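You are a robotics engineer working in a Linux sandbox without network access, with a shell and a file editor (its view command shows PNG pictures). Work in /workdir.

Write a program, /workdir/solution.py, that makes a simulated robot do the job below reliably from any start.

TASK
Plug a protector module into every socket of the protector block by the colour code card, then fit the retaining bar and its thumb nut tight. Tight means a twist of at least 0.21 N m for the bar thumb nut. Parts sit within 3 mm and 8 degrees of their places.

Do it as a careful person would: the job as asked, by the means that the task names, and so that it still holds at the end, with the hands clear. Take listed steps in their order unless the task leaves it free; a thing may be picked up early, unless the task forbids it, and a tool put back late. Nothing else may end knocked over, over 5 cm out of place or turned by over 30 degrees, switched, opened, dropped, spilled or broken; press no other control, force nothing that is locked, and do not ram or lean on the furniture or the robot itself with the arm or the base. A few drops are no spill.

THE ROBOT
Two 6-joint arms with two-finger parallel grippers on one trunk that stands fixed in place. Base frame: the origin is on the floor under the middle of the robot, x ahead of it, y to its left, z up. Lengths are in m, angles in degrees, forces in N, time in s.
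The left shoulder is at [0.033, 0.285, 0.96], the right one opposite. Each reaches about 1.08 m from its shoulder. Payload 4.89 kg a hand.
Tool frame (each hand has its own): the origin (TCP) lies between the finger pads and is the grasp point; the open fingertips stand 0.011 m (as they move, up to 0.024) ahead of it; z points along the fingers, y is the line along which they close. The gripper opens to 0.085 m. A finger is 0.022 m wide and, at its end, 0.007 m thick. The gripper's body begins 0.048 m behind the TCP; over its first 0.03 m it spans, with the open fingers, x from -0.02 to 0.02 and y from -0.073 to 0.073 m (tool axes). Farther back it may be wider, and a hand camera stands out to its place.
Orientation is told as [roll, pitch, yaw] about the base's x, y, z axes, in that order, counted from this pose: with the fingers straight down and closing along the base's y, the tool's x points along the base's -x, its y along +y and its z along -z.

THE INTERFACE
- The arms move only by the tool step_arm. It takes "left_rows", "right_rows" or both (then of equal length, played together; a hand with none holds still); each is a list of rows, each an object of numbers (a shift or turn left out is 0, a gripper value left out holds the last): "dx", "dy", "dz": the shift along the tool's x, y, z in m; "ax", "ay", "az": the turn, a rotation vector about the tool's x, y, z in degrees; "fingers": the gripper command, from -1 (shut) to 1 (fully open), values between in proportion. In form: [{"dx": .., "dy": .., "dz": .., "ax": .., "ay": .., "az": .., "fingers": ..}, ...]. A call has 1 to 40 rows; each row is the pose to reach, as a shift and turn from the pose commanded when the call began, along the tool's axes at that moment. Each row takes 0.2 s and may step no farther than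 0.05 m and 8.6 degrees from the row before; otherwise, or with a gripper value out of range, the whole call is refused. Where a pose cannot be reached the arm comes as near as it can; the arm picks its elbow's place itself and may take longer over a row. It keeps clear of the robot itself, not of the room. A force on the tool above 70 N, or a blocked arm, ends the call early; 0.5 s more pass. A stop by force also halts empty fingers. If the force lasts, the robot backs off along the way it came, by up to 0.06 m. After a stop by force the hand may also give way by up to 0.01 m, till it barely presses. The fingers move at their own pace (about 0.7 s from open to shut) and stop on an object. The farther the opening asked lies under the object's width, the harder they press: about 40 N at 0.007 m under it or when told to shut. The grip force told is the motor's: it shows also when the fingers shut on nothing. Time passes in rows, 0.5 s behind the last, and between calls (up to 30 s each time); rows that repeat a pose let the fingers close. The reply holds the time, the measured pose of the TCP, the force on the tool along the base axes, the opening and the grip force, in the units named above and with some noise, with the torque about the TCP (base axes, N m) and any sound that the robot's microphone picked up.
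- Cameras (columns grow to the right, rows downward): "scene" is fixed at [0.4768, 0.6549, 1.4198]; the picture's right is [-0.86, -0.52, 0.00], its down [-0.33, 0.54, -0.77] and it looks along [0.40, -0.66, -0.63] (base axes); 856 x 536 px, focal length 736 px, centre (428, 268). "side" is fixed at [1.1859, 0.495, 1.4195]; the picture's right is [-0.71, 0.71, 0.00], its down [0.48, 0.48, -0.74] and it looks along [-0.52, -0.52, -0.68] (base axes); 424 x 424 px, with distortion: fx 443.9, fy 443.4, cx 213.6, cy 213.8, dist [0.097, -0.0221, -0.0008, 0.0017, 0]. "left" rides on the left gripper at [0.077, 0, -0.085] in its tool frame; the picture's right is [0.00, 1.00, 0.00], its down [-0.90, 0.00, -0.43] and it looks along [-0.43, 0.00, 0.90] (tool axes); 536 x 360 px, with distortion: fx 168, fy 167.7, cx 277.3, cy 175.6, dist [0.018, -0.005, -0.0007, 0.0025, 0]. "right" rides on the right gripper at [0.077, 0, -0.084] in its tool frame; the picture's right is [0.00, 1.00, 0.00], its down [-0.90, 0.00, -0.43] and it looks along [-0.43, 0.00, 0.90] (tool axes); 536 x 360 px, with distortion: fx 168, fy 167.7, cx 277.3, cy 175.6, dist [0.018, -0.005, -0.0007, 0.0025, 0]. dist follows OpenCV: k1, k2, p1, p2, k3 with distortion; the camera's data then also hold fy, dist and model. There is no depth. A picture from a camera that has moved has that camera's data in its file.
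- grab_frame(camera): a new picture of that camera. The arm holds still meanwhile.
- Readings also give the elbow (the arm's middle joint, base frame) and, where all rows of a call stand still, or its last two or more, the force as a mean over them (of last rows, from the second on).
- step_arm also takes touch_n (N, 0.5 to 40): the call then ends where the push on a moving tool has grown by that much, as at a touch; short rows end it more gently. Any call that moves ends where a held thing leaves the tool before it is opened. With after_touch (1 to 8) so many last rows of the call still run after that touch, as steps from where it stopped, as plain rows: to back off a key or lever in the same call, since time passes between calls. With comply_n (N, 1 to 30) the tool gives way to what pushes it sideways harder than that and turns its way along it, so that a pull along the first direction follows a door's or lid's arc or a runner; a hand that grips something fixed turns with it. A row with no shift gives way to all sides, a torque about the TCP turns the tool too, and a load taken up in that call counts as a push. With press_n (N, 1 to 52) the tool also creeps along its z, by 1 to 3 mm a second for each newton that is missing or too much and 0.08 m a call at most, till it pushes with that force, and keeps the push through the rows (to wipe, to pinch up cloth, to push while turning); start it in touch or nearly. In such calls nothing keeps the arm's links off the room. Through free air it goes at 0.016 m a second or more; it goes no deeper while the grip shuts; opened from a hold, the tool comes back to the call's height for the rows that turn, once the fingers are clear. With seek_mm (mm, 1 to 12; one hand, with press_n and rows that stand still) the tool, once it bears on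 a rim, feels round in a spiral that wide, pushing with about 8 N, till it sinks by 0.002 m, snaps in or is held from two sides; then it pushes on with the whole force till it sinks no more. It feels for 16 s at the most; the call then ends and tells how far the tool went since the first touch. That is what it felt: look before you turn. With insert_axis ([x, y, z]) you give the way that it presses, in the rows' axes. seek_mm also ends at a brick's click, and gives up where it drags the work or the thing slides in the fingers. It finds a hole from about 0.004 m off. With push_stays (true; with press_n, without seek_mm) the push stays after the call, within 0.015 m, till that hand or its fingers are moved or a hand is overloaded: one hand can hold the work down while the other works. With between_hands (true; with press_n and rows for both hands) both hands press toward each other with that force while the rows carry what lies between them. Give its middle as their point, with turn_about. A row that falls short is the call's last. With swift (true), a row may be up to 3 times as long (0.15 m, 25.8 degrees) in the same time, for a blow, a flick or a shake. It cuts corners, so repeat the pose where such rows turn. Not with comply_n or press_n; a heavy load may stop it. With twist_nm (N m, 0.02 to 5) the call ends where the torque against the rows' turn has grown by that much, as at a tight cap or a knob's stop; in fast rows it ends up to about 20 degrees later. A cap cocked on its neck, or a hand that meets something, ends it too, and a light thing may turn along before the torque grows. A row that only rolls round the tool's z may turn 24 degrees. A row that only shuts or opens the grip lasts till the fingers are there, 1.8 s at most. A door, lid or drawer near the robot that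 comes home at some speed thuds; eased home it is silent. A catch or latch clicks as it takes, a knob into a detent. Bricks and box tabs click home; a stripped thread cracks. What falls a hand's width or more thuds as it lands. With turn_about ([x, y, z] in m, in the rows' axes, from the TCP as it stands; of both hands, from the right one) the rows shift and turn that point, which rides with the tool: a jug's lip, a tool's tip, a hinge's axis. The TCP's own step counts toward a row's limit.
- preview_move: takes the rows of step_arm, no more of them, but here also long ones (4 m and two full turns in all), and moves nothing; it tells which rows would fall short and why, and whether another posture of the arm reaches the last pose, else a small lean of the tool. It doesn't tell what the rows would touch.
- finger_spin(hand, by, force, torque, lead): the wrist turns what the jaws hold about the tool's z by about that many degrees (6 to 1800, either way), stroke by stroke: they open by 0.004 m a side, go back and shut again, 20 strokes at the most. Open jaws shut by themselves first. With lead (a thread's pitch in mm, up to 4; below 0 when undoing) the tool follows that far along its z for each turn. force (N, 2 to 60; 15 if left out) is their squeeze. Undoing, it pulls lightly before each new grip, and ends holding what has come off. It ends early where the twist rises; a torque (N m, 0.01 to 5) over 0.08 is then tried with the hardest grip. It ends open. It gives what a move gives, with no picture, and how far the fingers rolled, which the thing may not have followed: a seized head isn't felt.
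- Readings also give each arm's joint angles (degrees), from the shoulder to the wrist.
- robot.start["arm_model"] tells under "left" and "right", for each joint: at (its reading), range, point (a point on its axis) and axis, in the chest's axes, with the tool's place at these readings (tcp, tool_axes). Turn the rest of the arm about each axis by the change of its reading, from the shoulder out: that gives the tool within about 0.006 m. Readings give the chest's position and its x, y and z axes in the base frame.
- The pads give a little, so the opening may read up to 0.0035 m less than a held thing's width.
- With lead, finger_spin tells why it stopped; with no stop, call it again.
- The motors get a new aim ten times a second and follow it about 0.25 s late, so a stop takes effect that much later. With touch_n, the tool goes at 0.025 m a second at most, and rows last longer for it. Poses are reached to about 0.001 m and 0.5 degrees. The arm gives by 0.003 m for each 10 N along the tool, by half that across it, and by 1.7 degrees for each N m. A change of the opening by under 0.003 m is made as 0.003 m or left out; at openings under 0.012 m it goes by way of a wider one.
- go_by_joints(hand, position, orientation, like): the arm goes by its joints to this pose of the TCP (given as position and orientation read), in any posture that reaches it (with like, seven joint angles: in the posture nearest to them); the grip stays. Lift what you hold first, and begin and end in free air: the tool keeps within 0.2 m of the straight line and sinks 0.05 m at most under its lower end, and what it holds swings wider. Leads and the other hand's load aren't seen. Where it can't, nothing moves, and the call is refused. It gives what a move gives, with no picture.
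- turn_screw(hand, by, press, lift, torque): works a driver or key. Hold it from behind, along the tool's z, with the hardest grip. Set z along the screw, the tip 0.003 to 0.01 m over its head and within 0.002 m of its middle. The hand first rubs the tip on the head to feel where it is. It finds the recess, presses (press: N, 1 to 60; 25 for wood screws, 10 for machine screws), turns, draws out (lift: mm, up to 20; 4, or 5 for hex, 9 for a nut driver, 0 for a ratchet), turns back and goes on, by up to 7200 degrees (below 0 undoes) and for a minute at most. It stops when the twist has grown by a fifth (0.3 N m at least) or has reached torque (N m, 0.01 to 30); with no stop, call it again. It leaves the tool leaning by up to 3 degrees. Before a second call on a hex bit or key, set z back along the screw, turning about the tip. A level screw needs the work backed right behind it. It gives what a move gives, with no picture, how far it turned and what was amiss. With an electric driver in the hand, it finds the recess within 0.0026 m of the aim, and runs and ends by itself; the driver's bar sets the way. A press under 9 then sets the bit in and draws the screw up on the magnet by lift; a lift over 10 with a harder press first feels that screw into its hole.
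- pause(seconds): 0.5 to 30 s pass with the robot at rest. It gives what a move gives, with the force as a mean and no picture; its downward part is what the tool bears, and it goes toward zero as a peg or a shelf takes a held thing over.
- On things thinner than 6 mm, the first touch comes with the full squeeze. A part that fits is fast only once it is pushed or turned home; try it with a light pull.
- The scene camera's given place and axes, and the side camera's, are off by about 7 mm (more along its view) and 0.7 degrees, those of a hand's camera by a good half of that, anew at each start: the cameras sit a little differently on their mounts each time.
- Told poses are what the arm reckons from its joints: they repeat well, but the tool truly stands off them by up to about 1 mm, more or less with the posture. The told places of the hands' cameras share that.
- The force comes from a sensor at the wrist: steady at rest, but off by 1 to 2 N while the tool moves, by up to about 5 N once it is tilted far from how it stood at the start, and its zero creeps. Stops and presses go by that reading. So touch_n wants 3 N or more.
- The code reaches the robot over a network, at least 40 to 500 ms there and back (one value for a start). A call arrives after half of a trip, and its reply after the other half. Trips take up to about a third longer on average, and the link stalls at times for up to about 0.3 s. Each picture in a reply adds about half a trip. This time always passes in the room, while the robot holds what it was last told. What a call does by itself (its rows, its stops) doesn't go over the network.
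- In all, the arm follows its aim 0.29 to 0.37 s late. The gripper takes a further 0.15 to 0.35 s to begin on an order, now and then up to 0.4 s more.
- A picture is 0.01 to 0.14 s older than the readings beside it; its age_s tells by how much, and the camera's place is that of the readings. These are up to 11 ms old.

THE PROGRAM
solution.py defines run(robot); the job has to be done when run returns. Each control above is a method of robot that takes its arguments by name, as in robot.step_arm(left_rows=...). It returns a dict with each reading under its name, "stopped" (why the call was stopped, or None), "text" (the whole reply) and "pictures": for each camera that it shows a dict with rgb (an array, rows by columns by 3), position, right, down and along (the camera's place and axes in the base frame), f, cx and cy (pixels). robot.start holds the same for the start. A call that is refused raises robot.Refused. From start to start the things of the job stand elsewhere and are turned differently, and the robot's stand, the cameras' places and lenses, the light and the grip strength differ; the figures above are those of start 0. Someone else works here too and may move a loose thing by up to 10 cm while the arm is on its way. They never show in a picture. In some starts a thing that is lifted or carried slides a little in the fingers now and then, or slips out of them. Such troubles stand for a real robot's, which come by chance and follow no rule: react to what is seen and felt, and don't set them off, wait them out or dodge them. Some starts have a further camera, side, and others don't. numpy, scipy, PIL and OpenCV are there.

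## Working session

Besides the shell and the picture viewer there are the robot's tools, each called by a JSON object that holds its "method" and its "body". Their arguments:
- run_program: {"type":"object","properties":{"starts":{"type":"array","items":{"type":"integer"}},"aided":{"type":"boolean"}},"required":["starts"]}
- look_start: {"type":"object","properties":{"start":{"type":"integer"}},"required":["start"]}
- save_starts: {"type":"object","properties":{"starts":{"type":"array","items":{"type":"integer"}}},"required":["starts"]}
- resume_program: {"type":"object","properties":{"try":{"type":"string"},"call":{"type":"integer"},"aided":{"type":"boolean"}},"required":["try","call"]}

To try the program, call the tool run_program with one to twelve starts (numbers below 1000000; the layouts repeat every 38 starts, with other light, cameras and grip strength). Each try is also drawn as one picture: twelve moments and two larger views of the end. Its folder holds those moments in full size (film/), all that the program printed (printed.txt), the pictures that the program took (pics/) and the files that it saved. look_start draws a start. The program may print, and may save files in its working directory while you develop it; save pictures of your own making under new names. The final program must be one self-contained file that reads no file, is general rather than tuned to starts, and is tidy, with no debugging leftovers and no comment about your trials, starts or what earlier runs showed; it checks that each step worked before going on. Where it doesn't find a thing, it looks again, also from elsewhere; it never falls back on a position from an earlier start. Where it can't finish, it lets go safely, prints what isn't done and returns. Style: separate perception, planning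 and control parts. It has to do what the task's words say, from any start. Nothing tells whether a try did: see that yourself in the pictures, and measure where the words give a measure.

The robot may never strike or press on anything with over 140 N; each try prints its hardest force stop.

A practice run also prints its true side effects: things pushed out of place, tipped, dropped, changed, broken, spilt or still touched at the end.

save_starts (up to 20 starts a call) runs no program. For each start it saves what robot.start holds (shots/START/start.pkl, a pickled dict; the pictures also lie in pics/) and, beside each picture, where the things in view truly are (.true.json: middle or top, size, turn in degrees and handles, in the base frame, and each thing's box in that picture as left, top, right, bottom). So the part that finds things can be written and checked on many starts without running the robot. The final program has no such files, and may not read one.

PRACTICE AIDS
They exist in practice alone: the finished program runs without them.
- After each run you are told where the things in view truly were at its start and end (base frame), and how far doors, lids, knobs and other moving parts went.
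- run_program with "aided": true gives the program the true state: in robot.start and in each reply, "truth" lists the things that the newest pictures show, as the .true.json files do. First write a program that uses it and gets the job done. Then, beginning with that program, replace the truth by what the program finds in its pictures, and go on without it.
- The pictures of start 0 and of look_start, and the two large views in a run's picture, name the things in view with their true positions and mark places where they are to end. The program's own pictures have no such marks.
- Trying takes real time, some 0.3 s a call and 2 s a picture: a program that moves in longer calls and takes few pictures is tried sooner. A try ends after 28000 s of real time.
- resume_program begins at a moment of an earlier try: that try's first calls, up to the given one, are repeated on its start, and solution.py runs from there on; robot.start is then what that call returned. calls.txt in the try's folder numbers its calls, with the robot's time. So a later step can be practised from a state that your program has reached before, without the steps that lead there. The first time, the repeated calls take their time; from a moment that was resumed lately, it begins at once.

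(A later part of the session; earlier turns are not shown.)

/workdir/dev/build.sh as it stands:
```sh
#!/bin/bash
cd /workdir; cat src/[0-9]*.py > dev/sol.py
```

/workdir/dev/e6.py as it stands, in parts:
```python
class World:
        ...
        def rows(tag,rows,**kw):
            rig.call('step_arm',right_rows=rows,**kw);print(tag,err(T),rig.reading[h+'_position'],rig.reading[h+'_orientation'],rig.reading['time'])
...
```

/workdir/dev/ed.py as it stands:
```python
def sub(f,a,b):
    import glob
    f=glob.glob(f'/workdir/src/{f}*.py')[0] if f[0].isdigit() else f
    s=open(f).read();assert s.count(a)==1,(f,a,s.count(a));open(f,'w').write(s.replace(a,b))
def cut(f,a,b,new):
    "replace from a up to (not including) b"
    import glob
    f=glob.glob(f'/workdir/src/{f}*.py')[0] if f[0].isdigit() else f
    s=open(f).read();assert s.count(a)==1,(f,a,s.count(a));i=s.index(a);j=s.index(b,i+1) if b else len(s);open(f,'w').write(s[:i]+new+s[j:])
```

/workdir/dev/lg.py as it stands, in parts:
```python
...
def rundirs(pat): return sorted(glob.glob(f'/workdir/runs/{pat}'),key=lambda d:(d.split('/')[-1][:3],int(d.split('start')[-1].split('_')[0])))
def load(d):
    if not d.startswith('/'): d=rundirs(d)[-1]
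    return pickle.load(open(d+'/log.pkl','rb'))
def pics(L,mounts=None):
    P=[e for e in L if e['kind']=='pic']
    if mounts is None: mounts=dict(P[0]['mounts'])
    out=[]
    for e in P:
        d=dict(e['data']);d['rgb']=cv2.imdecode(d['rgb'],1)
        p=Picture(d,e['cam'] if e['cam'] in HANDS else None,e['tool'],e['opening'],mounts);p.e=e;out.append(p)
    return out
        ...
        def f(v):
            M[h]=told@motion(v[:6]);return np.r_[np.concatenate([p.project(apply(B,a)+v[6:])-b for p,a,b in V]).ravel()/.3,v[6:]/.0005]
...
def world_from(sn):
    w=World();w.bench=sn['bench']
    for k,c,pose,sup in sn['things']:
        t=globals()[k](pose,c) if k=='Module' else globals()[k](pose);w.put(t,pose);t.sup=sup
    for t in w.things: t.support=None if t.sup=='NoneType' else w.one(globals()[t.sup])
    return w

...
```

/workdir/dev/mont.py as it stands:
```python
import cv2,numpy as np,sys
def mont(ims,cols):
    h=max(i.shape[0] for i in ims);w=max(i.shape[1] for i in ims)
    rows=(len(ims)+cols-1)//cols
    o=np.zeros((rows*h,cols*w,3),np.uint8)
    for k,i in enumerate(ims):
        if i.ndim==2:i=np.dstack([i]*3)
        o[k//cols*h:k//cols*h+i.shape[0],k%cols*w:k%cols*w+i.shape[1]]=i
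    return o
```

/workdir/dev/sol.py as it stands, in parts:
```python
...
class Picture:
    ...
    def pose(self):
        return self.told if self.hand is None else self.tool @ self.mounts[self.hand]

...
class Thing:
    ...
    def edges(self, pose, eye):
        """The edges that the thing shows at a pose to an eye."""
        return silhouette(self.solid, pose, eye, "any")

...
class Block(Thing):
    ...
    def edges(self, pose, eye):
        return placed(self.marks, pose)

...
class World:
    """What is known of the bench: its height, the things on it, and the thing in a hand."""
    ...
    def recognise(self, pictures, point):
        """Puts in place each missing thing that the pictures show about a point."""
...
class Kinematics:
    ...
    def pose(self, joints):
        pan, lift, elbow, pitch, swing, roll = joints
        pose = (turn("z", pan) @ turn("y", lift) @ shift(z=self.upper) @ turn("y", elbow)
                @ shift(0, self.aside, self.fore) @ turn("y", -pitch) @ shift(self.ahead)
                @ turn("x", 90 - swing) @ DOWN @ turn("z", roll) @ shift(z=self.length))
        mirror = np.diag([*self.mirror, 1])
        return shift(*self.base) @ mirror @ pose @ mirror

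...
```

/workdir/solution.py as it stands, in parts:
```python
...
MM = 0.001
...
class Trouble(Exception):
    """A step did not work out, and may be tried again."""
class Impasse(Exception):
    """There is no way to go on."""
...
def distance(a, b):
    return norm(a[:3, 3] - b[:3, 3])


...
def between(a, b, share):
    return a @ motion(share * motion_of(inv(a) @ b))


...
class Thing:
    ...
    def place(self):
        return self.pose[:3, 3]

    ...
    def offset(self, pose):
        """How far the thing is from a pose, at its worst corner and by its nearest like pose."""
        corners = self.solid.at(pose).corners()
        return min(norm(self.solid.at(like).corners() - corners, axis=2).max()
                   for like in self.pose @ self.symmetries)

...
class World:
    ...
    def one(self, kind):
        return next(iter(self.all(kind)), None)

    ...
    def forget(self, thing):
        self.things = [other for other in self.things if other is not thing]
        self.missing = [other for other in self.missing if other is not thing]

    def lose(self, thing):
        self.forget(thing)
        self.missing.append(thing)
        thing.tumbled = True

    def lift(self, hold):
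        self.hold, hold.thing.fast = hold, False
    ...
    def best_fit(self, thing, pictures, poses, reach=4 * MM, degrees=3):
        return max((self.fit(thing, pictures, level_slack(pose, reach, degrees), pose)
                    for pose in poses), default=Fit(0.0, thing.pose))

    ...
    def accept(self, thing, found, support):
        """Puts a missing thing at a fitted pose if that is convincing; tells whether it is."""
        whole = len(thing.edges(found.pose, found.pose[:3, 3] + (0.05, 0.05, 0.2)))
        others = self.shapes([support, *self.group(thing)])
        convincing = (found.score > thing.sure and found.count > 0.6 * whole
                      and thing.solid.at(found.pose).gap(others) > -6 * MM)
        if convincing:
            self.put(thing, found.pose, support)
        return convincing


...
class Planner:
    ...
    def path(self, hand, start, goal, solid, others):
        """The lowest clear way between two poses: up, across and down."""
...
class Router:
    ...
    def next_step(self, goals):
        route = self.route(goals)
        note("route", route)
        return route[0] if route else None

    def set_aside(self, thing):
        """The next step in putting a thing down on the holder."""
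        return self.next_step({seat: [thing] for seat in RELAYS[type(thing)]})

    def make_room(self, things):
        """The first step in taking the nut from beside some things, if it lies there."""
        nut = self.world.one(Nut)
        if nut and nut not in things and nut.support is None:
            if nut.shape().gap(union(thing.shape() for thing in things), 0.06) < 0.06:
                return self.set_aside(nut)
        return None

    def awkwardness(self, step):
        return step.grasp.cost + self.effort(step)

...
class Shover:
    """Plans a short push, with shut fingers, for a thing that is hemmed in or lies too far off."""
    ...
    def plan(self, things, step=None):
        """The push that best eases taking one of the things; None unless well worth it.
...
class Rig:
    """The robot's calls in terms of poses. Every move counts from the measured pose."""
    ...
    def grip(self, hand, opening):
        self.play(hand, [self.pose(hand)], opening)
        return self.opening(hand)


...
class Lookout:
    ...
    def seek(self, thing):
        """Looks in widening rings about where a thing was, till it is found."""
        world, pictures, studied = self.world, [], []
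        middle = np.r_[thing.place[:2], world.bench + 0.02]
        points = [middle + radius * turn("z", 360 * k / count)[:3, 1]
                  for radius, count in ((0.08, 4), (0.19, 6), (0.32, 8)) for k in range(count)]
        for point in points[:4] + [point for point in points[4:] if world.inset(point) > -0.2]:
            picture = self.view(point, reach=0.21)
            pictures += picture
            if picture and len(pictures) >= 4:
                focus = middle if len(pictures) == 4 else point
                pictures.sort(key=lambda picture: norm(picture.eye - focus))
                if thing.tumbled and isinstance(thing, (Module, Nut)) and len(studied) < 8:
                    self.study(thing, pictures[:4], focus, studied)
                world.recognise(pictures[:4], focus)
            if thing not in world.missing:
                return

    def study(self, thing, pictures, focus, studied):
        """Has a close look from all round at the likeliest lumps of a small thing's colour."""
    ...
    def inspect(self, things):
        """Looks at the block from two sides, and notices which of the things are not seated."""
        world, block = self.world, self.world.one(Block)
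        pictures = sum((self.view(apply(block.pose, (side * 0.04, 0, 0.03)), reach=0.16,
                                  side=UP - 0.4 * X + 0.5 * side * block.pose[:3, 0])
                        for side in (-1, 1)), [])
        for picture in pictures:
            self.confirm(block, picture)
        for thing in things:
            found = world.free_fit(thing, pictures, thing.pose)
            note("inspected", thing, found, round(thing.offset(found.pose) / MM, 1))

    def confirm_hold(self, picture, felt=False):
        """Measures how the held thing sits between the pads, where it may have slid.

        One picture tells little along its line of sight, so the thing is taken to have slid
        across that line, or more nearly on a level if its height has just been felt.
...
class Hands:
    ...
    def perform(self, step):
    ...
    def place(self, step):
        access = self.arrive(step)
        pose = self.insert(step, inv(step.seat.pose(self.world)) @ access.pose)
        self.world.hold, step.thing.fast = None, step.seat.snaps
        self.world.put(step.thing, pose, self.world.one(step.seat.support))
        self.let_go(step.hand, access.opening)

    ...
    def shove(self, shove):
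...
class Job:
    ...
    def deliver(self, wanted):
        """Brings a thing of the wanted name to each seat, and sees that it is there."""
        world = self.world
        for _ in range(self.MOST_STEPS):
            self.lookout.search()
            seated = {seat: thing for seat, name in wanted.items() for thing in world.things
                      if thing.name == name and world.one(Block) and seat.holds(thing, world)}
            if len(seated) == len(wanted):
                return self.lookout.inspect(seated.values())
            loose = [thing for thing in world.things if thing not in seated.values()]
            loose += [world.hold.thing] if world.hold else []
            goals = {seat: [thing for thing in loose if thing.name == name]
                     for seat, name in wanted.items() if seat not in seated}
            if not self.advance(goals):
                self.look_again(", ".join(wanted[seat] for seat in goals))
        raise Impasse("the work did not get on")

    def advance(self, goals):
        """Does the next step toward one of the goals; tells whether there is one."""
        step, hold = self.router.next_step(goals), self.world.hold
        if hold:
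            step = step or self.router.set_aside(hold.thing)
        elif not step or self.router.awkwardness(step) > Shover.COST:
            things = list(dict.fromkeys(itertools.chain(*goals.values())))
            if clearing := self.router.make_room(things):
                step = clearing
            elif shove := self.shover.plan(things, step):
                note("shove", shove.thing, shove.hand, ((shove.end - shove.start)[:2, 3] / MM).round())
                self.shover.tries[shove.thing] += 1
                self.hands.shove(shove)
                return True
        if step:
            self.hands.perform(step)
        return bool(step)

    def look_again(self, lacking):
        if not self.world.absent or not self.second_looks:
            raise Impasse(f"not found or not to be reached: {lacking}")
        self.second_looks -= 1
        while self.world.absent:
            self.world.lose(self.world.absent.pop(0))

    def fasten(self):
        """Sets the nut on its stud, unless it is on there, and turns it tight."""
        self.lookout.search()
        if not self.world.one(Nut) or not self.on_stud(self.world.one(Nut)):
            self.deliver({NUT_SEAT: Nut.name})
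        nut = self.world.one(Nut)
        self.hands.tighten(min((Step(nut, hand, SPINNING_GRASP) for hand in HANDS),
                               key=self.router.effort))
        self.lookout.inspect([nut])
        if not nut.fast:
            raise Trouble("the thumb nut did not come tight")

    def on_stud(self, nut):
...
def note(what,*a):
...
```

```bash
cd /workdir/dev && cat > tc.py <<'E'
from lg import *
L=load(sys.argv[1]);a,b=map(int,sys.argv[2:4])
for e in L:
    if a<=e['n']<=b and e['kind']=='call':
        r=e['read'];h='left' if 'left_rows' in e['kw'] or e['kw'].get('hand')=='left' else 'right';rows=e['kw'].get(h+'_rows')
        print(e['n'],'t%.1f'%r['time'],e['where'][-38:],h[0],rows and (rows[0],round((rows[1].get('fingers',np.nan)+1)*42.5,1)),np.array(r[h+'_position'])*1e3,r[h+'_force'],'w',r[h+'_grip_width'],r[h+'_finger_force'],(r['stopped'] or '')[:50],r.get('heard',''))
E
python tc.py '013*start73' 29 36; python tc.py '013*start44' 72 79;  python tc.py '013*start44' 57 63
```

```text
30 t96.3 m>pick>arrive>travel>glide>follow>play l (4, nan) [882.8  11.1 850.9] [-0.3, -0.9, 0.2] w 0.0168 0.1  
31 t99.6 form>pick>take>close_in>feel>feel>play l (10, nan) [882.9  11.2 807.2] [-0.1, -1.2, 0.3] w 0.0168 0.0  
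32 t101.1 e>perform>pick>take>close_in>grip>play l (1, 12.5) [882.9  11.2 807.5] [0.1, -1.0, 0.4] w 0.0128 0.0  
33 t103.5 form>pick>take>close_in>feel>feel>play l (5, nan) [882.9  11.8 799.6] [-0.1, -1.1, 0.6] w 0.0156 9.2 stopped in row 5 (left hand): the force on the too 
34 t105.3 er>advance>perform>pick>take>grip>play l (1, 0.0) [882.9  11.8 799.6] [0.2, -1.4, 0.2] w 0.0152 28.2  
35 t107.3 >advance>perform>pick>let_go>grip>play l (1, 17.0) [882.9  11.8 799.6] [0.0, -1.3, 0.2] w 0.0168 0.0  
36 t109.7 pick>let_go>withdraw>glide>follow>play l (6, nan) [883.3  11.9 845.3] [0.2, -1.0, -0.6] w 0.0168 0.0  
73 t174.8 m>pick>arrive>travel>glide>follow>play l (4, nan) [ 842.5 -111.7  851.3] [0.3, -0.5, 0.4] w 0.0171 0.1  
74 t177.7 form>pick>take>close_in>feel>feel>play l (10, nan) [ 840.8 -111.5  807. ] [0.0, -0.7, 0.1] w 0.0171 0.0  
75 t179.1 e>perform>pick>take>close_in>grip>play l (1, 12.5) [ 841.7 -110.8  806.9] [-0.1, -0.6, 0.8] w 0.012 0.1  
76 t181.0 form>pick>take>close_in>feel>feel>play l (5, nan) [ 841.6 -112.2  800. ] [-0.6, -0.5, 0.3] w 0.0157 9.8 stopped in row 5 (left hand): the force on the too 
77 t182.2 er>advance>perform>pick>take>grip>play l (1, 0.0) [ 841.6 -112.2  800.3] [-0.7, -0.2, 0.6] w 0.0151 41.0  
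78 t183.9 >advance>perform>pick>let_go>grip>play l (1, 17.0) [ 841.6 -112.2  800.3] [-0.6, -0.2, 0.4] w 0.0168 0.1  
79 t185.9 pick>let_go>withdraw>glide>follow>play l (6, nan) [ 841.9 -112.1  845.7] [-0.1, -0.4, 0.1] w 0.0168 0.1  
58 t140.1 m>pick>arrive>travel>glide>follow>play l (4, nan) [884.4 -27.  851. ] [0.2, -0.6, 0.2] w 0.0168 0.0  
59 t143.0 form>pick>take>close_in>feel>feel>play l (10, nan) [884.2 -27.1 807.4] [-0.2, -0.5, 0.4] w 0.0168 0.1  
60 t144.2 e>perform>pick>take>close_in>grip>play l (1, 12.5) [884.2 -27.1 807.5] [-0.9, -0.8, 0.4] w 0.0129 0.1  
61 t146.1 form>pick>take>close_in>feel>feel>play l (5, nan) [884.  -27.  800.4] [0.3, -1.3, 0.7] w 0.0137 1.2 stopped in row 5 (left hand): the force on the too 
62 t151.9 er>advance>perform>pick>take>grip>play l (1, 0.0) [884.3 -27.2 801.4] [-0.6, -0.6, 2.1] w 0.0067 14.9  
63 t153.9 erform>pick>withdraw>glide>follow>play l (6, nan) [884.5 -27.  845.2] [0.1, -0.2, -0.1] w 0.0067 14.8  
```

```bash
cd /workdir/dev && cat sl.py; python - <<'E'
from lg import *
for d in rundirs('0*'):
    try:L=load(d)
    except Exception: continue
    last={}
    for e in L:
        T=e.get('truth') or (e.get('start') or {}).get('truth') or (e.get('read') or {}).get('truth') or []
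        for t in T:
            if any(k in t['name'] for k in('nut','card','holder','protector block','retaining')):
                c=np.array(t['centre']);n=t['name']
                if n in last and norm(c-last[n][0])>.012 and abs(c[2]-last[n][0][2])<.002 and c[2]<.795 and not ('retaining' in n and ('shove' in e.get('where','') or 'seek' in e.get('where',''))): print(d[-12:],n,last[n][1],e['n'],c-last[n][0],e.get('where','')[-60:])
                last[n]=(c,e['n'])
E
```

```text
from lg import *
def tool(r,h):
    a,b,c=r[h+'_orientation'];return level(*r[h+'_position'],c)@turn('y',b)@turn('x',a)@DOWN
for d in rundirs(sys.argv[1]):
    L=load(d);last={};prev={};print(d[-12:])
    for e in L:
        if e['kind']=='start':
            prev={t['name']:t for t in e['start'].get('truth',[])};continue
        if e['kind']!='call' or not e['read'].get('truth'):continue
        r=e['read']
        for t in r['truth']:
            n=t['name']
            if 'protector module' in n: continue
            if n in prev and norm(np.array(t['centre'])-prev[n]['centre'])>.008 and min(norm(np.array(r[h+'_position'])-t['centre']) if r[h+'_finger_force']>10 else 1 for h in HANDS)>.13*(n in('retaining bar','bar thumb nut')): print('   MOVED #%d t%.0f'%(e['n'],r['time']),n,prev[n]['centre'],prev[n]['yaw'],t['centre'],t['yaw'],e['where'][-60:])
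            prev[n]=t
        for h in HANDS:
            if r[h+'_finger_force']<10 or r[h+'_grip_width']<.003: last.pop(h,None);continue
            T=tool(r,h);C=[t for t in r['truth'] if t['name'] in('protector module','retaining bar','bar thumb nut')]
            if r[h+'_grip_width']>.0283 and r[h+'_grip_width']<.035: C=named(C,'retaining')
            if not C: continue
            t=min(C,key=lambda t:norm(apply(T,(0,0,.028))-t['centre']));q=apply(inv(T),t['centre'])*1000
            if norm(q)>50 and 'retaining' not in t['name']: continue
            if h in last and norm(q-last[h][0])>1.7: print('   slide #%d t%.0f'%(e['n'],r['time']),h,t['name'],'w%.0f'%(r[h+'_grip_width']*1000),last[h][0].round(1),(q-last[h][0]).round(1),'tilt',last[h][1],t['tilt'],e['where'][-50:])
            last[h]=q,t['tilt']Traceback (most recent call last):
  File "<stdin>", line 12, in <module>
KeyError: 'n'
```

```bash
cd /workdir/dev && cat > tm.py <<'E'
from lg import *
for d in rundirs(sys.argv[1]):
    try:L=load(d);L[0]['n']
    except Exception: continue
    last={}
    for e in L:
        T=e.get('truth') or (e.get('start') or {}).get('truth') or (e.get('read') or {}).get('truth') or []
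        for t in T:
            if any(k in t['name'] for k in('thumb nut','card','holder','protector block','retaining')):
                c=np.array(t['centre']);n=t['name']
                if n in last and norm(c-last[n][0])>.012 and abs(c[2]-last[n][0][2])<.002 and c[2]<.795 and not ('retaining' in n and ('shove' in e.get('where','') or 'seek' in e.get('where',''))): print(d[-12:],n,last[n][1],e['n'],c-last[n][0],e.get('where','')[-60:])
                last[n]=(c,e['n'])
E
python tm.py '0*'; ls ../runs | wc -l; du -sh ../runs; df -h /workdir | tail -1
```

```text
/007_start20 protector block 46 47 [-0.043  0.065  0.   ] look>go>follow>play
s/011_start1 bar thumb nut 312 313 [-0.081  0.022  0.   ] do>deliver>perform>pick>close_in>feel>play
s/011_start6 retaining bar 294 295 [0.019 0.001 0.   ] do>deliver>perform>pick>withdraw>glide>follow>play
/011_start21 retaining bar 307 308 [0.012 0.001 0.   ] do>deliver>perform>pick>withdraw>glide>follow>play
58
2.1G	../runs
/dev/vda        252G  3.9G   78G   5% /Traceback (most recent call last):
  File "/workdir/dev/tm.py", line 9, in <module>
    if any(k in t['name'] for k in('thumb nut','card','holder','protector block','retaining')):
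       ~~~^^^^^^^^^^^^^^^^^^^^^^^^^^^^^^^^^^^^^^^^^^^^^^^^^^^^^^^^^^^^^^^^^^^^^^^^^^^^^^^^^^^^
  File "/workdir/dev/tm.py", line 9, in <genexpr>
    if any(k in t['name'] for k in('thumb nut','card','holder','protector block','retaining')):
                ~^^^^^^^^
TypeError: string indices must be integers, not 'str'
```

```bash
cd /workdir/dev && sed -i 's/for t in T:/for t in T if not isinstance(T,str) else ():/' tm.py; python tm.py '01[23]*'; python tc.py '011*start1' 308 316; python tc.py '007*start20' 43 50; grep -B8 -A3 "not where" ../runs/013_start49/out.txt | cut -c1-150;  python - <<'E'
from lg import *
for d in rundirs('01[23]*'):
    for e in load(d):
        T=(e.get('read') or {}).get('truth')
        if isinstance(T,str): print(d,e['n'],T[:200]);break
E
```

```text
308 t662.7 >deliver>perform>place>press>feel>play r (17, nan) [784.1 -55.8 804. ] [-0.8, 0.0, 0.1] w 0.0286 31.0 stopped in row 13 (right hand): the force on the t 
309 t664.0 do>deliver>perform>place>grip>play r (1, 38.0) [784.1 -55.9 804. ] [-1.0, -0.6, -0.1] w 0.0381 0.1  
310 t665.9 rform>place>withdraw>glide>follow>play r (6, nan) [783.5 -54.9 848.9] [0.0, -1.1, -0.3] w 0.0381 0.0  
311 t668.8 m>pick>arrive>travel>glide>follow>play r (10, 37.5) [ 838.6 -349.5  835.3] [-1.3, 0.7, -0.6] w 0.0381 0.1  
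313 t672.1 eliver>perform>pick>close_in>feel>play r (12, nan) [ 839.2 -349.5  779.4] [-0.6, -0.3, -0.4] w 0.0381 0.1  
314 t673.5 eliver>perform>pick>close_in>feel>play r (3, nan) [ 838.8 -348.4  772.9] [-0.8, -0.3, -0.2] w 0.0381 0.0  
315 t675.0 do>deliver>perform>pick>take>grip>play r (1, 15.5) [ 838.9 -348.4  772.9] [-0.2, 0.4, 0.4] w 0.016 0.1  
316 t676.3 do>deliver>perform>pick>grip>play r (1, 37.5) [ 838.9 -348.4  772.9] [-0.2, 0.6, 0.3] w 0.0381 0.0  
43 t96.4 look>go>follow>play r (11, nan) [880.5 -51.8 829.1] [-0.2, 1.2, 0.1] w 0.0851 0.1  
45 t99.9 look>go>follow>play r (10, nan) [889.1 -59.  835.6] [0.0, 0.1, 0.1] w 0.0851 0.1  
47 t103.6 look>go>follow>play r (10, nan) [845.1  84.3 825.4] [-0.6, 0.9, 0.6] w 0.0851 0.1  
49 t107.8 look>go>follow>play r (13, nan) [894.2  75.6 843.1] [-0.6, 0.3, 0.7] w 0.0851 0.1  
   #366 t851 held retaining bar 0.88/87 moved [ 0.7 -0.8  0.4 -0.1  0.1  0.4] err(0.2 0.7 0.3 0.2° tilt 1)
   #369 t859 sunk retaining bar 0.4  (0, 0) err(-0.3 0.9 0.8 -0.2° tilt 2)
   #370 t859 held retaining bar 0.93/81 moved [ 0.   0.  -0.5  0.  -0.2 -0. ] err(-0.3 0.9 0.4 -0.3° tilt 2)
   #376 t869 confirm protector block 0.77/699 moved [-0.8 -0.5  0.   0.   0.   0.1] err(-0.3 1.0 0.4 -0.3° tilt 0)
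   #376 t869 confirm protector block 0.83/655 moved [0.4 0.4 0.  0.  0.  0.1] err(0.0 0.6 0.4 -0.2° tilt 0)
   #376 t869 inspected retaining bar 0.90/241 moved [-0.3  0.3 -0.1  1.   0.3 -0. ] err(-0.7 0.9 0.3 -0.3° tilt 0) 1.1
 #376 t869 route thumb nut [ 0.92 -0.29  0.74] R:head-30>block
   #378 t873 confirm thumb nut 0.05/81 moved [-11.3   1.4   0.    0.    0.    0.6] err(84.9 -8.7 0.9 79.6° tilt 0)
Trying again: the thumb nut is not where it was.
   #397 t921 studied thumb nut 0.77/374 moved [-95.2  10.8  -1.   -0.9  -0.1  71.2] err(0.9 0.9 -0.1 -29.8° tilt 0) 8
 #397 t921 route thumb nut [ 0.82 -0.28  0.74] L:head-30>block
   #400 t934 confirm thumb nut 0.81/76 moved [-1.   0.8  0.  -0.  -0.   0.1] err(-0.2 0.2 -0.1 -29.7° tilt 0)Traceback (most recent call last):
  File "/workdir/dev/tm.py", line 9, in <module>
    if any(k in t['name'] for k in('thumb nut','card','holder','protector block','retaining')):
       ~~~^^^^^^^^^^^^^^^^^^^^^^^^^^^^^^^^^^^^^^^^^^^^^^^^^^^^^^^^^^^^^^^^^^^^^^^^^^^^^^^^^^^^
  File "/workdir/dev/tm.py", line 9, in <genexpr>
    if any(k in t['name'] for k in('thumb nut','card','holder','protector block','retaining')):
                ~^^^^^^^^
TypeError: string indices must be integers, not 'str'
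```

```bash
cd /workdir/dev && cat > tacc.py <<'E'
# cover (count/whole) of accepted things in the survey of logged runs
from lg import *
import sol
acc=World.accept;R=[]
def accept(self,t,f,s):
    ok=acc(self,t,f,s);whole=len(t.edges(f.pose,f.pose[:3,3]+(.05,.05,.2)))
    if ok: R.append((type(t).__name__+('P' if s else ''),f.score,f.count/whole))
    return ok
World.accept=accept
for d in rundirs('013*'):
    L=load(d);P=pics(L);p0=[p for p in P if 'deliver' in p.e['where']][0];P=pics(L,p0.e['mounts']);Q=[p for p in P if 'seek' in p.e['where']][:4]
    w=world_from(Q[0].e['world']);w.missing=[globals()[k](pose,c) if k=='Module' else globals()[k](pose) for k,c,pose,_ in Q[0].e['world']['missing']]
    w.recognise(Q,w.missing[0].place);print(d[-2:],[t.name for t in w.missing],end=' ')
for k in set(r[0] for r in R): print(k,np.quantile([r[1:] for r in R if r[0]==k],[0,.1,.5],axis=0).T)
E
python tacc.py
```

```text
44 [] 49 [] 53 [] 55 [] 57 [] 59 [] 60 [] 62 ['black module'] 65 [] 67 [] 71 ['green module'] 73 [] Bar [[0.7   0.723 0.79 ]
 [2.74  2.816 3.123]]
Holder [[0.703 0.704 0.726]
 [3.63  3.641 3.697]]
ModuleP [[0.683 0.771 0.826]
 [2.019 2.271 2.654]]
Module [[0.66  0.683 0.762]
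 [0.974 2.367 2.862]]
Nut [[0.593 0.627 0.75 ]
 [2.289 2.551 3.559]]
```

```bash
cd /workdir/dev && python - <<'E'
from ed import *
sub('25','found.count > 0.6 * whole','found.count > 1.2 * whole')
sub('25','''        self.missing = [other for other in self.missing if other is not thing]
''','''        self.missing = [other for other in self.missing if other is not thing]
        self.absent = [other for other in self.absent if other is not thing]
''')
sub('25','''        thing.tumbled = True

    def lift''','''        thing.tumbled, thing.fast = True, False

    def lift''')
sub('62','''                if thing.tumbled and isinstance(thing, (Module, Nut)) and len(studied) < 8:
                    self.study(thing, pictures[:4], focus, studied)
                world.recognise(pictures[:4], focus)
''','''                if isinstance(thing, (Module, Nut)) and len(studied) < 8:
                    self.study(thing, pictures[:4], focus, studied)
                world.recognise(pictures[:4], focus)
                if thing in world.missing and thing.support:
                    world.accept(thing, world.best_fit(thing, pictures[:4], [thing.pose]),
                                 thing.support)
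''')
sub('62','''            note("inspected", thing, found, round(thing.offset(found.pose) / MM, 1))
''','''            note("inspected", thing, found, round(thing.offset(found.pose) / MM, 1))
            if (found.score < thing.sure - 0.05 or thing.offset(found.pose) > 7 * MM
                    or found.pose[2, 3] > thing.place[2] + 2.5 * MM):
                world.lose(thing)
                raise Trouble(f"the {thing.name} does not look seated")
''')
sub('62','and notices which of the things are not seated','and notices if one of the things is not seated')
cut('70','            if not self.advance(goals):','    def fasten','''            things = list(dict.fromkeys(itertools.chain(*goals.values())))
            if not self.advance(goals, things):
                self.look_again(things + world.absent)
        raise Impasse("the work did not get on")

    def advance(self, goals, things):
        """Does the next step with one of the things toward a goal; tells whether there is one."""
        step, hold = self.router.next_step(goals), self.world.hold
        if hold:
            step = step or self.router.set_aside(hold.thing)
        elif not step or self.router.awkwardness(step) > Shover.COST:
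            if clearing := self.router.make_room(things):
                step = clearing
            elif shove := self.shover.plan(things, step):
                note("shove", shove.thing, shove.hand, ((shove.end - shove.start)[:2, 3] / MM).round())
                self.shover.tries[shove.thing] += 1
                self.hands.shove(shove)
                return True
        if step:
            self.hands.perform(step)
        return bool(step)

    def look_again(self, things):
        if not self.second_looks:
            raise Impasse("not found or out of reach: " + ", ".join(thing.name for thing in things))
        self.second_looks -= 1
        for thing in things:
            if not self.world.hold or thing is not self.world.hold.thing:
                self.world.lose(thing)

''')
E
cat > inj.py <<'E'

# ---- injected slips (development only) ----
_follow0=Rig.follow;_RNG=np.random.default_rng();_LEFT=dict(Module=3,Nut=1,Bar=1);_PROB=dict(Module=.12,Nut=.5,Bar=.3)
def _follow(self,hand,path,speed=0.2,opening=None,**kw):
    h=_STATE['job'].world.hold
    if h and h.hand==hand and _LEFT[k:=type(h.thing).__name__] and distance(self.pose(hand),path[-1])>.03 and _RNG.random()<_PROB[k]:
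        _LEFT[k]-=1;full=[self.pose(hand),*path];u=_RNG.uniform(.3 if len(path)==1 else 0,1)*(len(full)-1);i=int(u)
        _follow0(self,hand,full[1:i+1]+[between(full[i],full[i+1],u-i)],speed)
        print('INJECT',h.thing.name,h.grasp.style,(self.pose(hand)@inv(h.grasp.tool))[:3,3].round(3))
        self.grip(hand,h.grasp.width+8*MM);self.reading['stopped']='the held thing left the tool';return self.reading['stopped']
    return _follow0(self,hand,path,speed,opening,**kw)
Rig.follow=_follow
E
cat go.sh; ./go.sh inj.py; tail -75 ../solution.py | head -12
```

```text
#!/bin/bash
cd /workdir/dev; ./build.sh; cat sol.py $1 logger.py > ../solution.py; python3 -m pyflakes sol.py 2>/dev/null | grep -v "'note'"; python3 -c "import sys;sys.path.insert(0,'..');import solution"; date
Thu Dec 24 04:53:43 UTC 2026
            else:
                self.hands.abandon()
        for hand in HANDS:
            self.mover.park(hand)


def run(robot):
    Job(robot).do()

# ---- injected slips (development only) ----
_follow0=Rig.follow;_RNG=np.random.default_rng();_LEFT=dict(Module=3,Nut=1,Bar=1);_PROB=dict(Module=.12,Nut=.5,Bar=.3)
def _follow(self,hand,path,speed=0.2,opening=None,**kw):
```

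{"method": "run_program", "body": {"starts": [8,10,13,16,18,25,28,32], "aided": true}}

```text
start 8: the program ran to its end; ended at 2978 s after 937 calls; force stops 0; side effects: prot module on the floor; picture: runs/015_start8/film.png
truly, at the start (base frame, m): protector block middle [0.733, 0.105, 0.77], turned -90.0 degrees; retaining bar middle [0.864, -0.14, 0.753], turned -89.0 degrees; protector module middle [0.63, -0.012, 0.748], turned 47.0 degrees; protector module middle [0.733, -0.213, 0.768], turned -90.0 degrees; protector module middle [0.658, -0.116, 0.748], turned -177.0 degrees; protector module middle [0.733, -0.129, 0.768], turned -90.0 degrees; protector module middle [0.775, -0.171, 0.768], turned -90.0 degrees; protector module middle [0.691, -0.171, 0.768], turned -90.0 degrees; protector module middle [0.733, -0.171, 0.768], turned -90.0 degrees; protector module middle [0.691, -0.213, 0.768], turned -90.0 degrees; protector module middle [0.775, -0.213, 0.768], turned -90.0 degrees; protector module middle [0.824, -0.046, 0.748], turned 119.0 degrees; protector module middle [0.733, -0.087, 0.768], turned -90.0 degrees; protector module middle [0.775, -0.129, 0.768], turned -90.0 degrees; bar thumb nut middle [0.678, -0.289, 0.752], turned 26.0 degrees; module holder middle [0.733, -0.15, 0.75], turned -90.0 degrees
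truly, at the end (base frame, m): protector block middle [0.733, 0.105, 0.77], turned -90.0 degrees; retaining bar middle [0.864, -0.14, 0.753], turned -89.0 degrees; protector module middle [0.812, -0.363, 0.008], turned 106.0 degrees; protector module middle [0.714, 0.088, 0.779], turned -91.0 degrees; protector module middle [0.752, 0.19, 0.779], turned -90.0 degrees; protector module middle [0.714, 0.19, 0.779], turned -90.0 degrees; protector module middle [0.714, 0.122, 0.779], turned 90.0 degrees; protector module middle [0.752, 0.02, 0.779], turned -90.0 degrees; protector module middle [0.752, 0.088, 0.779], turned -90.0 degrees; protector module middle [0.714, 0.054, 0.778], turned -90.0 degrees; protector module middle [0.752, 0.054, 0.779], turned -90.0 degrees; protector module middle [0.752, 0.156, 0.778], turned 90.0 degrees; protector module middle [0.714, 0.156, 0.779], turned -90.0 degrees; protector module middle [0.714, 0.02, 0.779], turned -90.0 degrees; bar thumb nut middle [0.678, -0.289, 0.752], turned 26.0 degrees
truly, parts that move: connector cap slides from 0 (shut) to 2 (open) mm: 0 at the start, 0 to 0 on the way, 0 at the end

start 10: the program ran to its end; ended at 1311 s after 573 calls; force stops 0; side effects: none; picture: runs/015_start10/film.png
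truly, at the start (base frame, m): protector block middle [0.833, 0.105, 0.77], turned -90.0 degrees; retaining bar middle [0.953, -0.161, 0.753], turned -89.0 degrees; protector module middle [0.771, -0.049, 0.75], turned 96.0 degrees; protector module middle [0.846, -0.219, 0.768], turned -92.0 degrees; protector module middle [0.808, -0.134, 0.768], turned -92.0 degrees; protector module middle [0.85, -0.135, 0.768], turned -92.0 degrees; protector module middle [0.89, -0.179, 0.768], turned -92.0 degrees; protector module middle [0.75, -0.16, 0.748], turned 150.0 degrees; protector module middle [0.848, -0.177, 0.768], turned -92.0 degrees; protector module middle [0.804, -0.218, 0.768], turned -92.0 degrees; protector module middle [0.888, -0.221, 0.768], turned -92.0 degrees; protector module middle [0.893, -0.095, 0.768], turned -92.0 degrees; protector module middle [0.851, -0.093, 0.768], turned -92.0 degrees; protector module middle [0.892, -0.137, 0.768], turned -92.0 degrees; bar thumb nut middle [0.843, -0.285, 0.752], turned 96.0 degrees; module holder middle [0.849, -0.156, 0.75], turned -92.0 degrees
truly, at the end (base frame, m): protector block middle [0.833, 0.105, 0.77], turned -90.0 degrees; retaining bar middle [0.896, 0.055, 0.754], turned -91.0 degrees; protector module middle [0.852, 0.19, 0.779], turned 90.0 degrees; protector module middle [0.814, 0.02, 0.779], turned -90.0 degrees; protector module middle [0.814, 0.156, 0.779], turned -90.0 degrees; protector module middle [0.814, 0.19, 0.779], turned -90.0 degrees; protector module middle [0.814, 0.122, 0.779], turned -90.0 degrees; protector module middle [0.852, 0.122, 0.779], turned 90.0 degrees; protector module middle [0.852, 0.088, 0.779], turned 90.0 degrees; protector module middle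 [0.814, 0.054, 0.779], turned -90.0 degrees; protector module middle [0.852, 0.054, 0.779], turned -90.0 degrees; protector module middle [0.852, 0.157, 0.779], turned -90.0 degrees; protector module middle [0.852, 0.02, 0.778], turned 90.0 degrees; protector module middle [0.814, 0.088, 0.779], turned -90.0 degrees; bar thumb nut middle [0.843, -0.285, 0.752], turned 96.0 degrees
truly, parts that move: connector cap slides from 0 (shut) to 2 (open) mm: 0 at the start, 0 to 0 on the way, 0 at the end

start 13: the program ran to its end; ended at 1582 s after 671 calls; force stops 0; side effects: none; picture: runs/015_start13/film.png
truly, at the start (base frame, m): protector block middle [0.833, 0.155, 0.77], turned -90.0 degrees; retaining bar middle [0.965, -0.132, 0.753], turned -91.0 degrees; protector module middle [0.791, -0.037, 0.768], turned -90.0 degrees; protector module middle [0.833, -0.163, 0.768], turned -90.0 degrees; protector module middle [0.734, -0.057, 0.748], turned -68.0 degrees; protector module middle [0.833, -0.079, 0.768], turned -90.0 degrees; protector module middle [0.875, -0.121, 0.768], turned -90.0 degrees; protector module middle [0.791, -0.121, 0.768], turned -90.0 degrees; protector module middle [0.833, -0.121, 0.768], turned -90.0 degrees; protector module middle [0.747, -0.183, 0.748], turned -12.0 degrees; protector module middle [0.873, -0.21, 0.748], turned 139.0 degrees; protector module middle [0.91, -0.001, 0.748], turned -116.0 degrees; protector module middle [0.833, -0.037, 0.768], turned -90.0 degrees; protector module middle [0.875, -0.079, 0.768], turned -90.0 degrees; bar thumb nut middle [0.862, -0.247, 0.752], turned -31.0 degrees; colour code card middle [0.956, 0.165, 0.79], turned -90.0 degrees
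truly, at the end (base frame, m): protector block middle [0.833, 0.155, 0.77], turned -90.0 degrees; retaining bar middle [0.965, -0.132, 0.753], turned -91.0 degrees; protector module middle [0.814, 0.206, 0.779], turned -90.0 degrees; protector module middle [0.814, 0.138, 0.779], turned -91.0 degrees; protector module middle [0.852, 0.172, 0.778], turned 90.0 degrees; protector module middle [0.814, 0.24, 0.779], turned -90.0 degrees; protector module middle [0.852, 0.104, 0.779], turned -90.0 degrees; protector module middle [0.852, 0.239, 0.779], turned -90.0 degrees; protector module middle [0.852, 0.137, 0.779], turned -90.0 degrees; protector module middle [0.852, 0.07, 0.779], turned 90.0 degrees; protector module middle [0.873, -0.21, 0.748], turned 139.0 degrees; protector module middle [0.852, 0.206, 0.779], turned 90.0 degrees; protector module middle [0.828, 0.116, 0.774], turned 31.0 degrees; protector module middle [0.814, 0.07, 0.779], turned -90.0 degrees; bar thumb nut middle [0.807, -0.217, 0.752], turned 123.0 degrees

start 16: the program ran to its end; ended at 946 s after 427 calls; force stops 0; side effects: none; picture: runs/015_start16/film.png
truly, at the start (base frame, m): protector block middle [0.833, 0.205, 0.77], turned -90.0 degrees; retaining bar middle [0.954, -0.07, 0.753], turned -89.0 degrees; protector module middle [0.76, 0.042, 0.748], turned 174.0 degrees; protector module middle [0.833, -0.113, 0.768], turned -90.0 degrees; protector module middle [0.791, -0.029, 0.768], turned -90.0 degrees; protector module middle [0.833, -0.029, 0.768], turned -90.0 degrees; protector module middle [0.875, -0.071, 0.768], turned -90.0 degrees; protector module middle [0.791, -0.071, 0.768], turned -90.0 degrees; protector module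 middle [0.833, -0.071, 0.768], turned -90.0 degrees; protector module middle [0.791, -0.113, 0.768], turned -90.0 degrees; protector module middle [0.912, -0.111, 0.748], turned 3.0 degrees; protector module middle [0.875, 0.013, 0.768], turned -90.0 degrees; protector module middle [0.833, 0.013, 0.768], turned -90.0 degrees; protector module middle [0.875, -0.029, 0.768], turned -90.0 degrees; bar thumb nut middle [0.819, -0.167, 0.752], turned -173.0 degrees; module holder middle [0.833, -0.05, 0.75], turned -90.0 degrees
truly, at the end (base frame, m): protector block middle [0.833, 0.205, 0.77], turned -90.0 degrees; retaining bar middle [0.954, -0.07, 0.753], turned -89.0 degrees; protector module middle [0.852, 0.12, 0.779], turned -90.0 degrees; protector module middle [0.852, 0.255, 0.779], turned -91.0 degrees; protector module middle [0.814, 0.256, 0.779], turned -90.0 degrees; protector module middle [0.814, 0.29, 0.779], turned -90.0 degrees; protector module middle [0.909, 0.232, 0.75], turned 69.0 degrees; protector module middle [0.852, 0.29, 0.778], turned -90.0 degrees; protector module middle [0.852, 0.188, 0.779], turned -90.0 degrees; protector module middle [0.852, 0.222, 0.779], turned 90.0 degrees; protector module middle [0.852, 0.154, 0.779], turned 90.0 degrees; protector module middle [0.814, 0.188, 0.778], turned -90.0 degrees; protector module middle [0.814, 0.154, 0.779], turned -90.0 degrees; protector module middle [0.814, 0.12, 0.779], turned -90.0 degrees; bar thumb nut middle [0.819, -0.167, 0.752], turned -173.0 degrees

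start 18: the program ran to its end; ended at 1284 s after 461 calls; force stops 0; side effects: none; picture: runs/015_start18/film.png
truly, at the start (base frame, m): protector block middle [0.783, 0.105, 0.77], turned -90.0 degrees; retaining bar middle [0.922, -0.167, 0.753], turned -91.0 degrees; protector module middle [0.689, -0.029, 0.748], turned -89.0 degrees; protector module middle [0.773, -0.205, 0.768], turned -91.0 degrees; protector module middle [0.733, -0.121, 0.768], turned -91.0 degrees; protector module middle [0.775, -0.121, 0.768], turned -91.0 degrees; protector module middle [0.816, -0.164, 0.768], turned -91.0 degrees; protector module middle [0.732, -0.163, 0.768], turned -91.0 degrees; protector module middle [0.774, -0.163, 0.768], turned -91.0 degrees; protector module middle [0.731, -0.205, 0.768], turned -91.0 degrees; protector module middle [0.86, -0.197, 0.748], turned 20.0 degrees; protector module middle [0.817, -0.08, 0.768], turned -91.0 degrees; protector module middle [0.775, -0.079, 0.768], turned -91.0 degrees; protector module middle [0.876, -0.108, 0.75], turned 180.0 degrees; bar thumb nut middle [0.829, -0.266, 0.752], turned 164.0 degrees; module holder middle [0.774, -0.142, 0.75], turned -91.0 degrees
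truly, at the end (base frame, m): protector block middle [0.783, 0.105, 0.77], turned -90.0 degrees; retaining bar middle [0.783, 0.104, 0.788], turned -90.0 degrees; protector module middle [0.802, 0.122, 0.778], turned 90.0 degrees; protector module middle [0.764, 0.02, 0.779], turned -90.0 degrees; protector module middle [0.764, 0.156, 0.779], turned -90.0 degrees; protector module middle [0.764, 0.19, 0.779], turned -90.0 degrees; protector module middle [0.802, 0.054, 0.779], turned -90.0 degrees; protector module middle [0.802, 0.02, 0.779], turned -90.0 degrees; protector module middle [0.802, 0.088, 0.779], turned 90.0 degrees; protector module middle [0.764, 0.054, 0.779], turned -90.0 degrees; protector module middle [0.764, 0.122, 0.779], turned 90.0 degrees; protector module middle [0.764, 0.088, 0.779], turned -90.0 degrees; protector module middle [0.802, 0.19, 0.779], turned -90.0 degrees; protector module middle [0.802, 0.156, 0.778], turned -90.0 degrees; bar thumb nut middle [0.783, 0.105, 0.804], turned -152.0 degrees

start 25: the program ran to its end; ended at 1375 s after 564 calls; force stops 0; side effects: none; picture: runs/015_start25/film.png
truly, at the start (base frame, m): protector block middle [0.783, 0.155, 0.77], turned -90.0 degrees; retaining bar middle [0.905, -0.1, 0.753], turned -93.0 degrees; protector module middle [0.749, -0.054, 0.768], turned -91.0 degrees; protector module middle [0.789, -0.181, 0.768], turned -91.0 degrees; protector module middle [0.749, -0.096, 0.768], turned -91.0 degrees; protector module middle [0.791, -0.097, 0.768], turned -91.0 degrees; protector module middle [0.832, -0.14, 0.768], turned -91.0 degrees; protector module middle [0.748, -0.138, 0.768], turned -91.0 degrees; protector module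 middle [0.79, -0.139, 0.768], turned -91.0 degrees; protector module middle [0.686, -0.133, 0.748], turned -132.0 degrees; protector module middle [0.831, -0.182, 0.768], turned -91.0 degrees; protector module middle [0.86, 0.003, 0.748], turned -11.0 degrees; protector module middle [0.791, -0.055, 0.768], turned -91.0 degrees; protector module middle [0.833, -0.098, 0.768], turned -91.0 degrees; bar thumb nut middle [0.762, -0.28, 0.752], turned -6.0 degrees; module holder middle [0.79, -0.118, 0.75], turned -91.0 degrees
truly, at the end (base frame, m): protector block middle [0.783, 0.155, 0.77], turned -90.0 degrees; retaining bar middle [0.783, 0.154, 0.788], turned -90.0 degrees; protector module middle [0.802, 0.24, 0.779], turned -90.0 degrees; protector module middle [0.764, 0.07, 0.779], turned -90.0 degrees; protector module middle [0.802, 0.07, 0.778], turned -90.0 degrees; protector module middle [0.764, 0.24, 0.779], turned -90.0 degrees; protector module middle [0.802, 0.104, 0.778], turned 90.0 degrees; protector module middle [0.764, 0.104, 0.779], turned -90.0 degrees; protector module middle [0.802, 0.138, 0.779], turned 89.0 degrees; protector module middle [0.802, 0.172, 0.779], turned 90.0 degrees; protector module middle [0.764, 0.172, 0.779], turned -90.0 degrees; protector module middle [0.764, 0.138, 0.779], turned -90.0 degrees; protector module middle [0.764, 0.206, 0.778], turned -90.0 degrees; protector module middle [0.802, 0.206, 0.779], turned 90.0 degrees; bar thumb nut middle [0.783, 0.155, 0.804], turned 98.0 degrees

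start 28: the program ran to its end; ended at 1618 s after 694 calls; force stops 0; side effects: prot module on the floor; picture: runs/015_start28/film.png
truly, at the start (base frame, m): protector block middle [0.833, 0.055, 0.77], turned -90.0 degrees; retaining bar middle [0.957, -0.221, 0.753], turned -91.0 degrees; protector module middle [0.733, -0.045, 0.748], turned -157.0 degrees; protector module middle [0.818, -0.274, 0.768], turned -88.0 degrees; protector module middle [0.774, -0.191, 0.768], turned -88.0 degrees; protector module middle [0.816, -0.19, 0.768], turned -88.0 degrees; protector module middle [0.859, -0.23, 0.768], turned -88.0 degrees; protector module middle [0.775, -0.233, 0.768], turned -88.0 degrees; protector module middle [0.817, -0.232, 0.768], turned -88.0 degrees; protector module middle [0.776, -0.275, 0.768], turned -88.0 degrees; protector module middle [0.86, -0.272, 0.768], turned -88.0 degrees; protector module middle [0.856, -0.147, 0.768], turned -88.0 degrees; protector module middle [0.814, -0.148, 0.768], turned -88.0 degrees; protector module middle [0.893, -0.205, 0.748], turned 19.0 degrees; bar thumb nut middle [0.853, -0.339, 0.752], turned 33.0 degrees; module holder middle [0.816, -0.211, 0.75], turned -88.0 degrees
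truly, at the end (base frame, m): protector block middle [0.833, 0.055, 0.77], turned -90.0 degrees; retaining bar middle [0.957, -0.221, 0.753], turned -91.0 degrees; protector module middle [0.852, 0.14, 0.779], turned -90.0 degrees; protector module middle [0.814, -0.03, 0.779], turned -90.0 degrees; protector module middle [0.814, 0.106, 0.779], turned -90.0 degrees; protector module middle [0.852, 0.038, 0.779], turned -90.0 degrees; protector module middle [0.814, 0.073, 0.779], turned 90.0 degrees; protector module middle [0.852, -0.03, 0.779], turned -91.0 degrees; protector module middle [0.814, 0.14, 0.779], turned -90.0 degrees; protector module middle [0.814, 0.004, 0.779], turned -90.0 degrees; protector module middle [0.852, 0.004, 0.779], turned 90.0 degrees; protector module middle [0.814, 0.038, 0.779], turned 90.0 degrees; protector module middle [0.852, 0.072, 0.778], turned -90.0 degrees; protector module middle [-0.231, -0.415, 0.008], turned 115.0 degrees; bar thumb nut middle [0.853, -0.339, 0.752], turned 33.0 degrees
truly, parts that move: connector cap slides from 0 (shut) to 2 (open) mm: 0 at the start, 0 to 0 on the way, 0 at the end

start 32: the program ran to its end; ended at 1724 s after 625 calls; force stops 0; side effects: none; picture: runs/015_start32/film.png
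truly, at the start (base frame, m): protector block middle [0.833, 0.255, 0.77], turned -90.0 degrees; retaining bar middle [0.959, -0.013, 0.753], turned -84.0 degrees; protector module middle [0.804, 0.08, 0.768], turned -94.0 degrees; protector module middle [0.837, -0.048, 0.768], turned -94.0 degrees; protector module middle [0.746, 0.045, 0.748], turned 16.0 degrees; protector module middle [0.843, 0.035, 0.768], turned -94.0 degrees; protector module middle [0.882, -0.009, 0.768], turned -94.0 degrees; protector module middle [0.798, -0.004, 0.768], turned -94.0 degrees; protector module middle [0.84, -0.006, 0.768], turned -94.0 degrees; protector module middle [0.736, -0.066, 0.748], turned 83.0 degrees; protector module middle [0.879, -0.051, 0.768], turned -94.0 degrees; protector module middle [0.888, 0.074, 0.768], turned -94.0 degrees; protector module middle [0.846, 0.077, 0.768], turned -94.0 degrees; protector module middle [0.885, 0.032, 0.768], turned -94.0 degrees; bar thumb nut middle [0.829, -0.134, 0.752], turned 140.0 degrees; colour code card middle [0.953, 0.269, 0.79], turned -91.0 degrees
truly, at the end (base frame, m): protector block middle [0.833, 0.255, 0.77], turned -90.0 degrees; retaining bar middle [0.833, 0.255, 0.788], turned -90.0 degrees; protector module middle [0.814, 0.306, 0.779], turned -90.0 degrees; protector module middle [0.814, 0.17, 0.779], turned -90.0 degrees; protector module middle [0.852, 0.272, 0.779], turned 90.0 degrees; protector module middle [0.852, 0.238, 0.779], turned 90.0 degrees; protector module middle [0.852, 0.204, 0.778], turned -90.0 degrees; protector module middle [0.852, 0.34, 0.779], turned -90.0 degrees; protector module middle [0.814, 0.34, 0.778], turned -90.0 degrees; protector module middle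 [0.852, 0.17, 0.779], turned 90.0 degrees; protector module middle [0.814, 0.272, 0.779], turned 89.0 degrees; protector module middle [0.814, 0.238, 0.779], turned -90.0 degrees; protector module middle [0.814, 0.204, 0.778], turned -90.0 degrees; protector module middle [0.852, 0.306, 0.778], turned -90.0 degrees; bar thumb nut middle [0.833, 0.255, 0.804], turned -174.0 degrees
```

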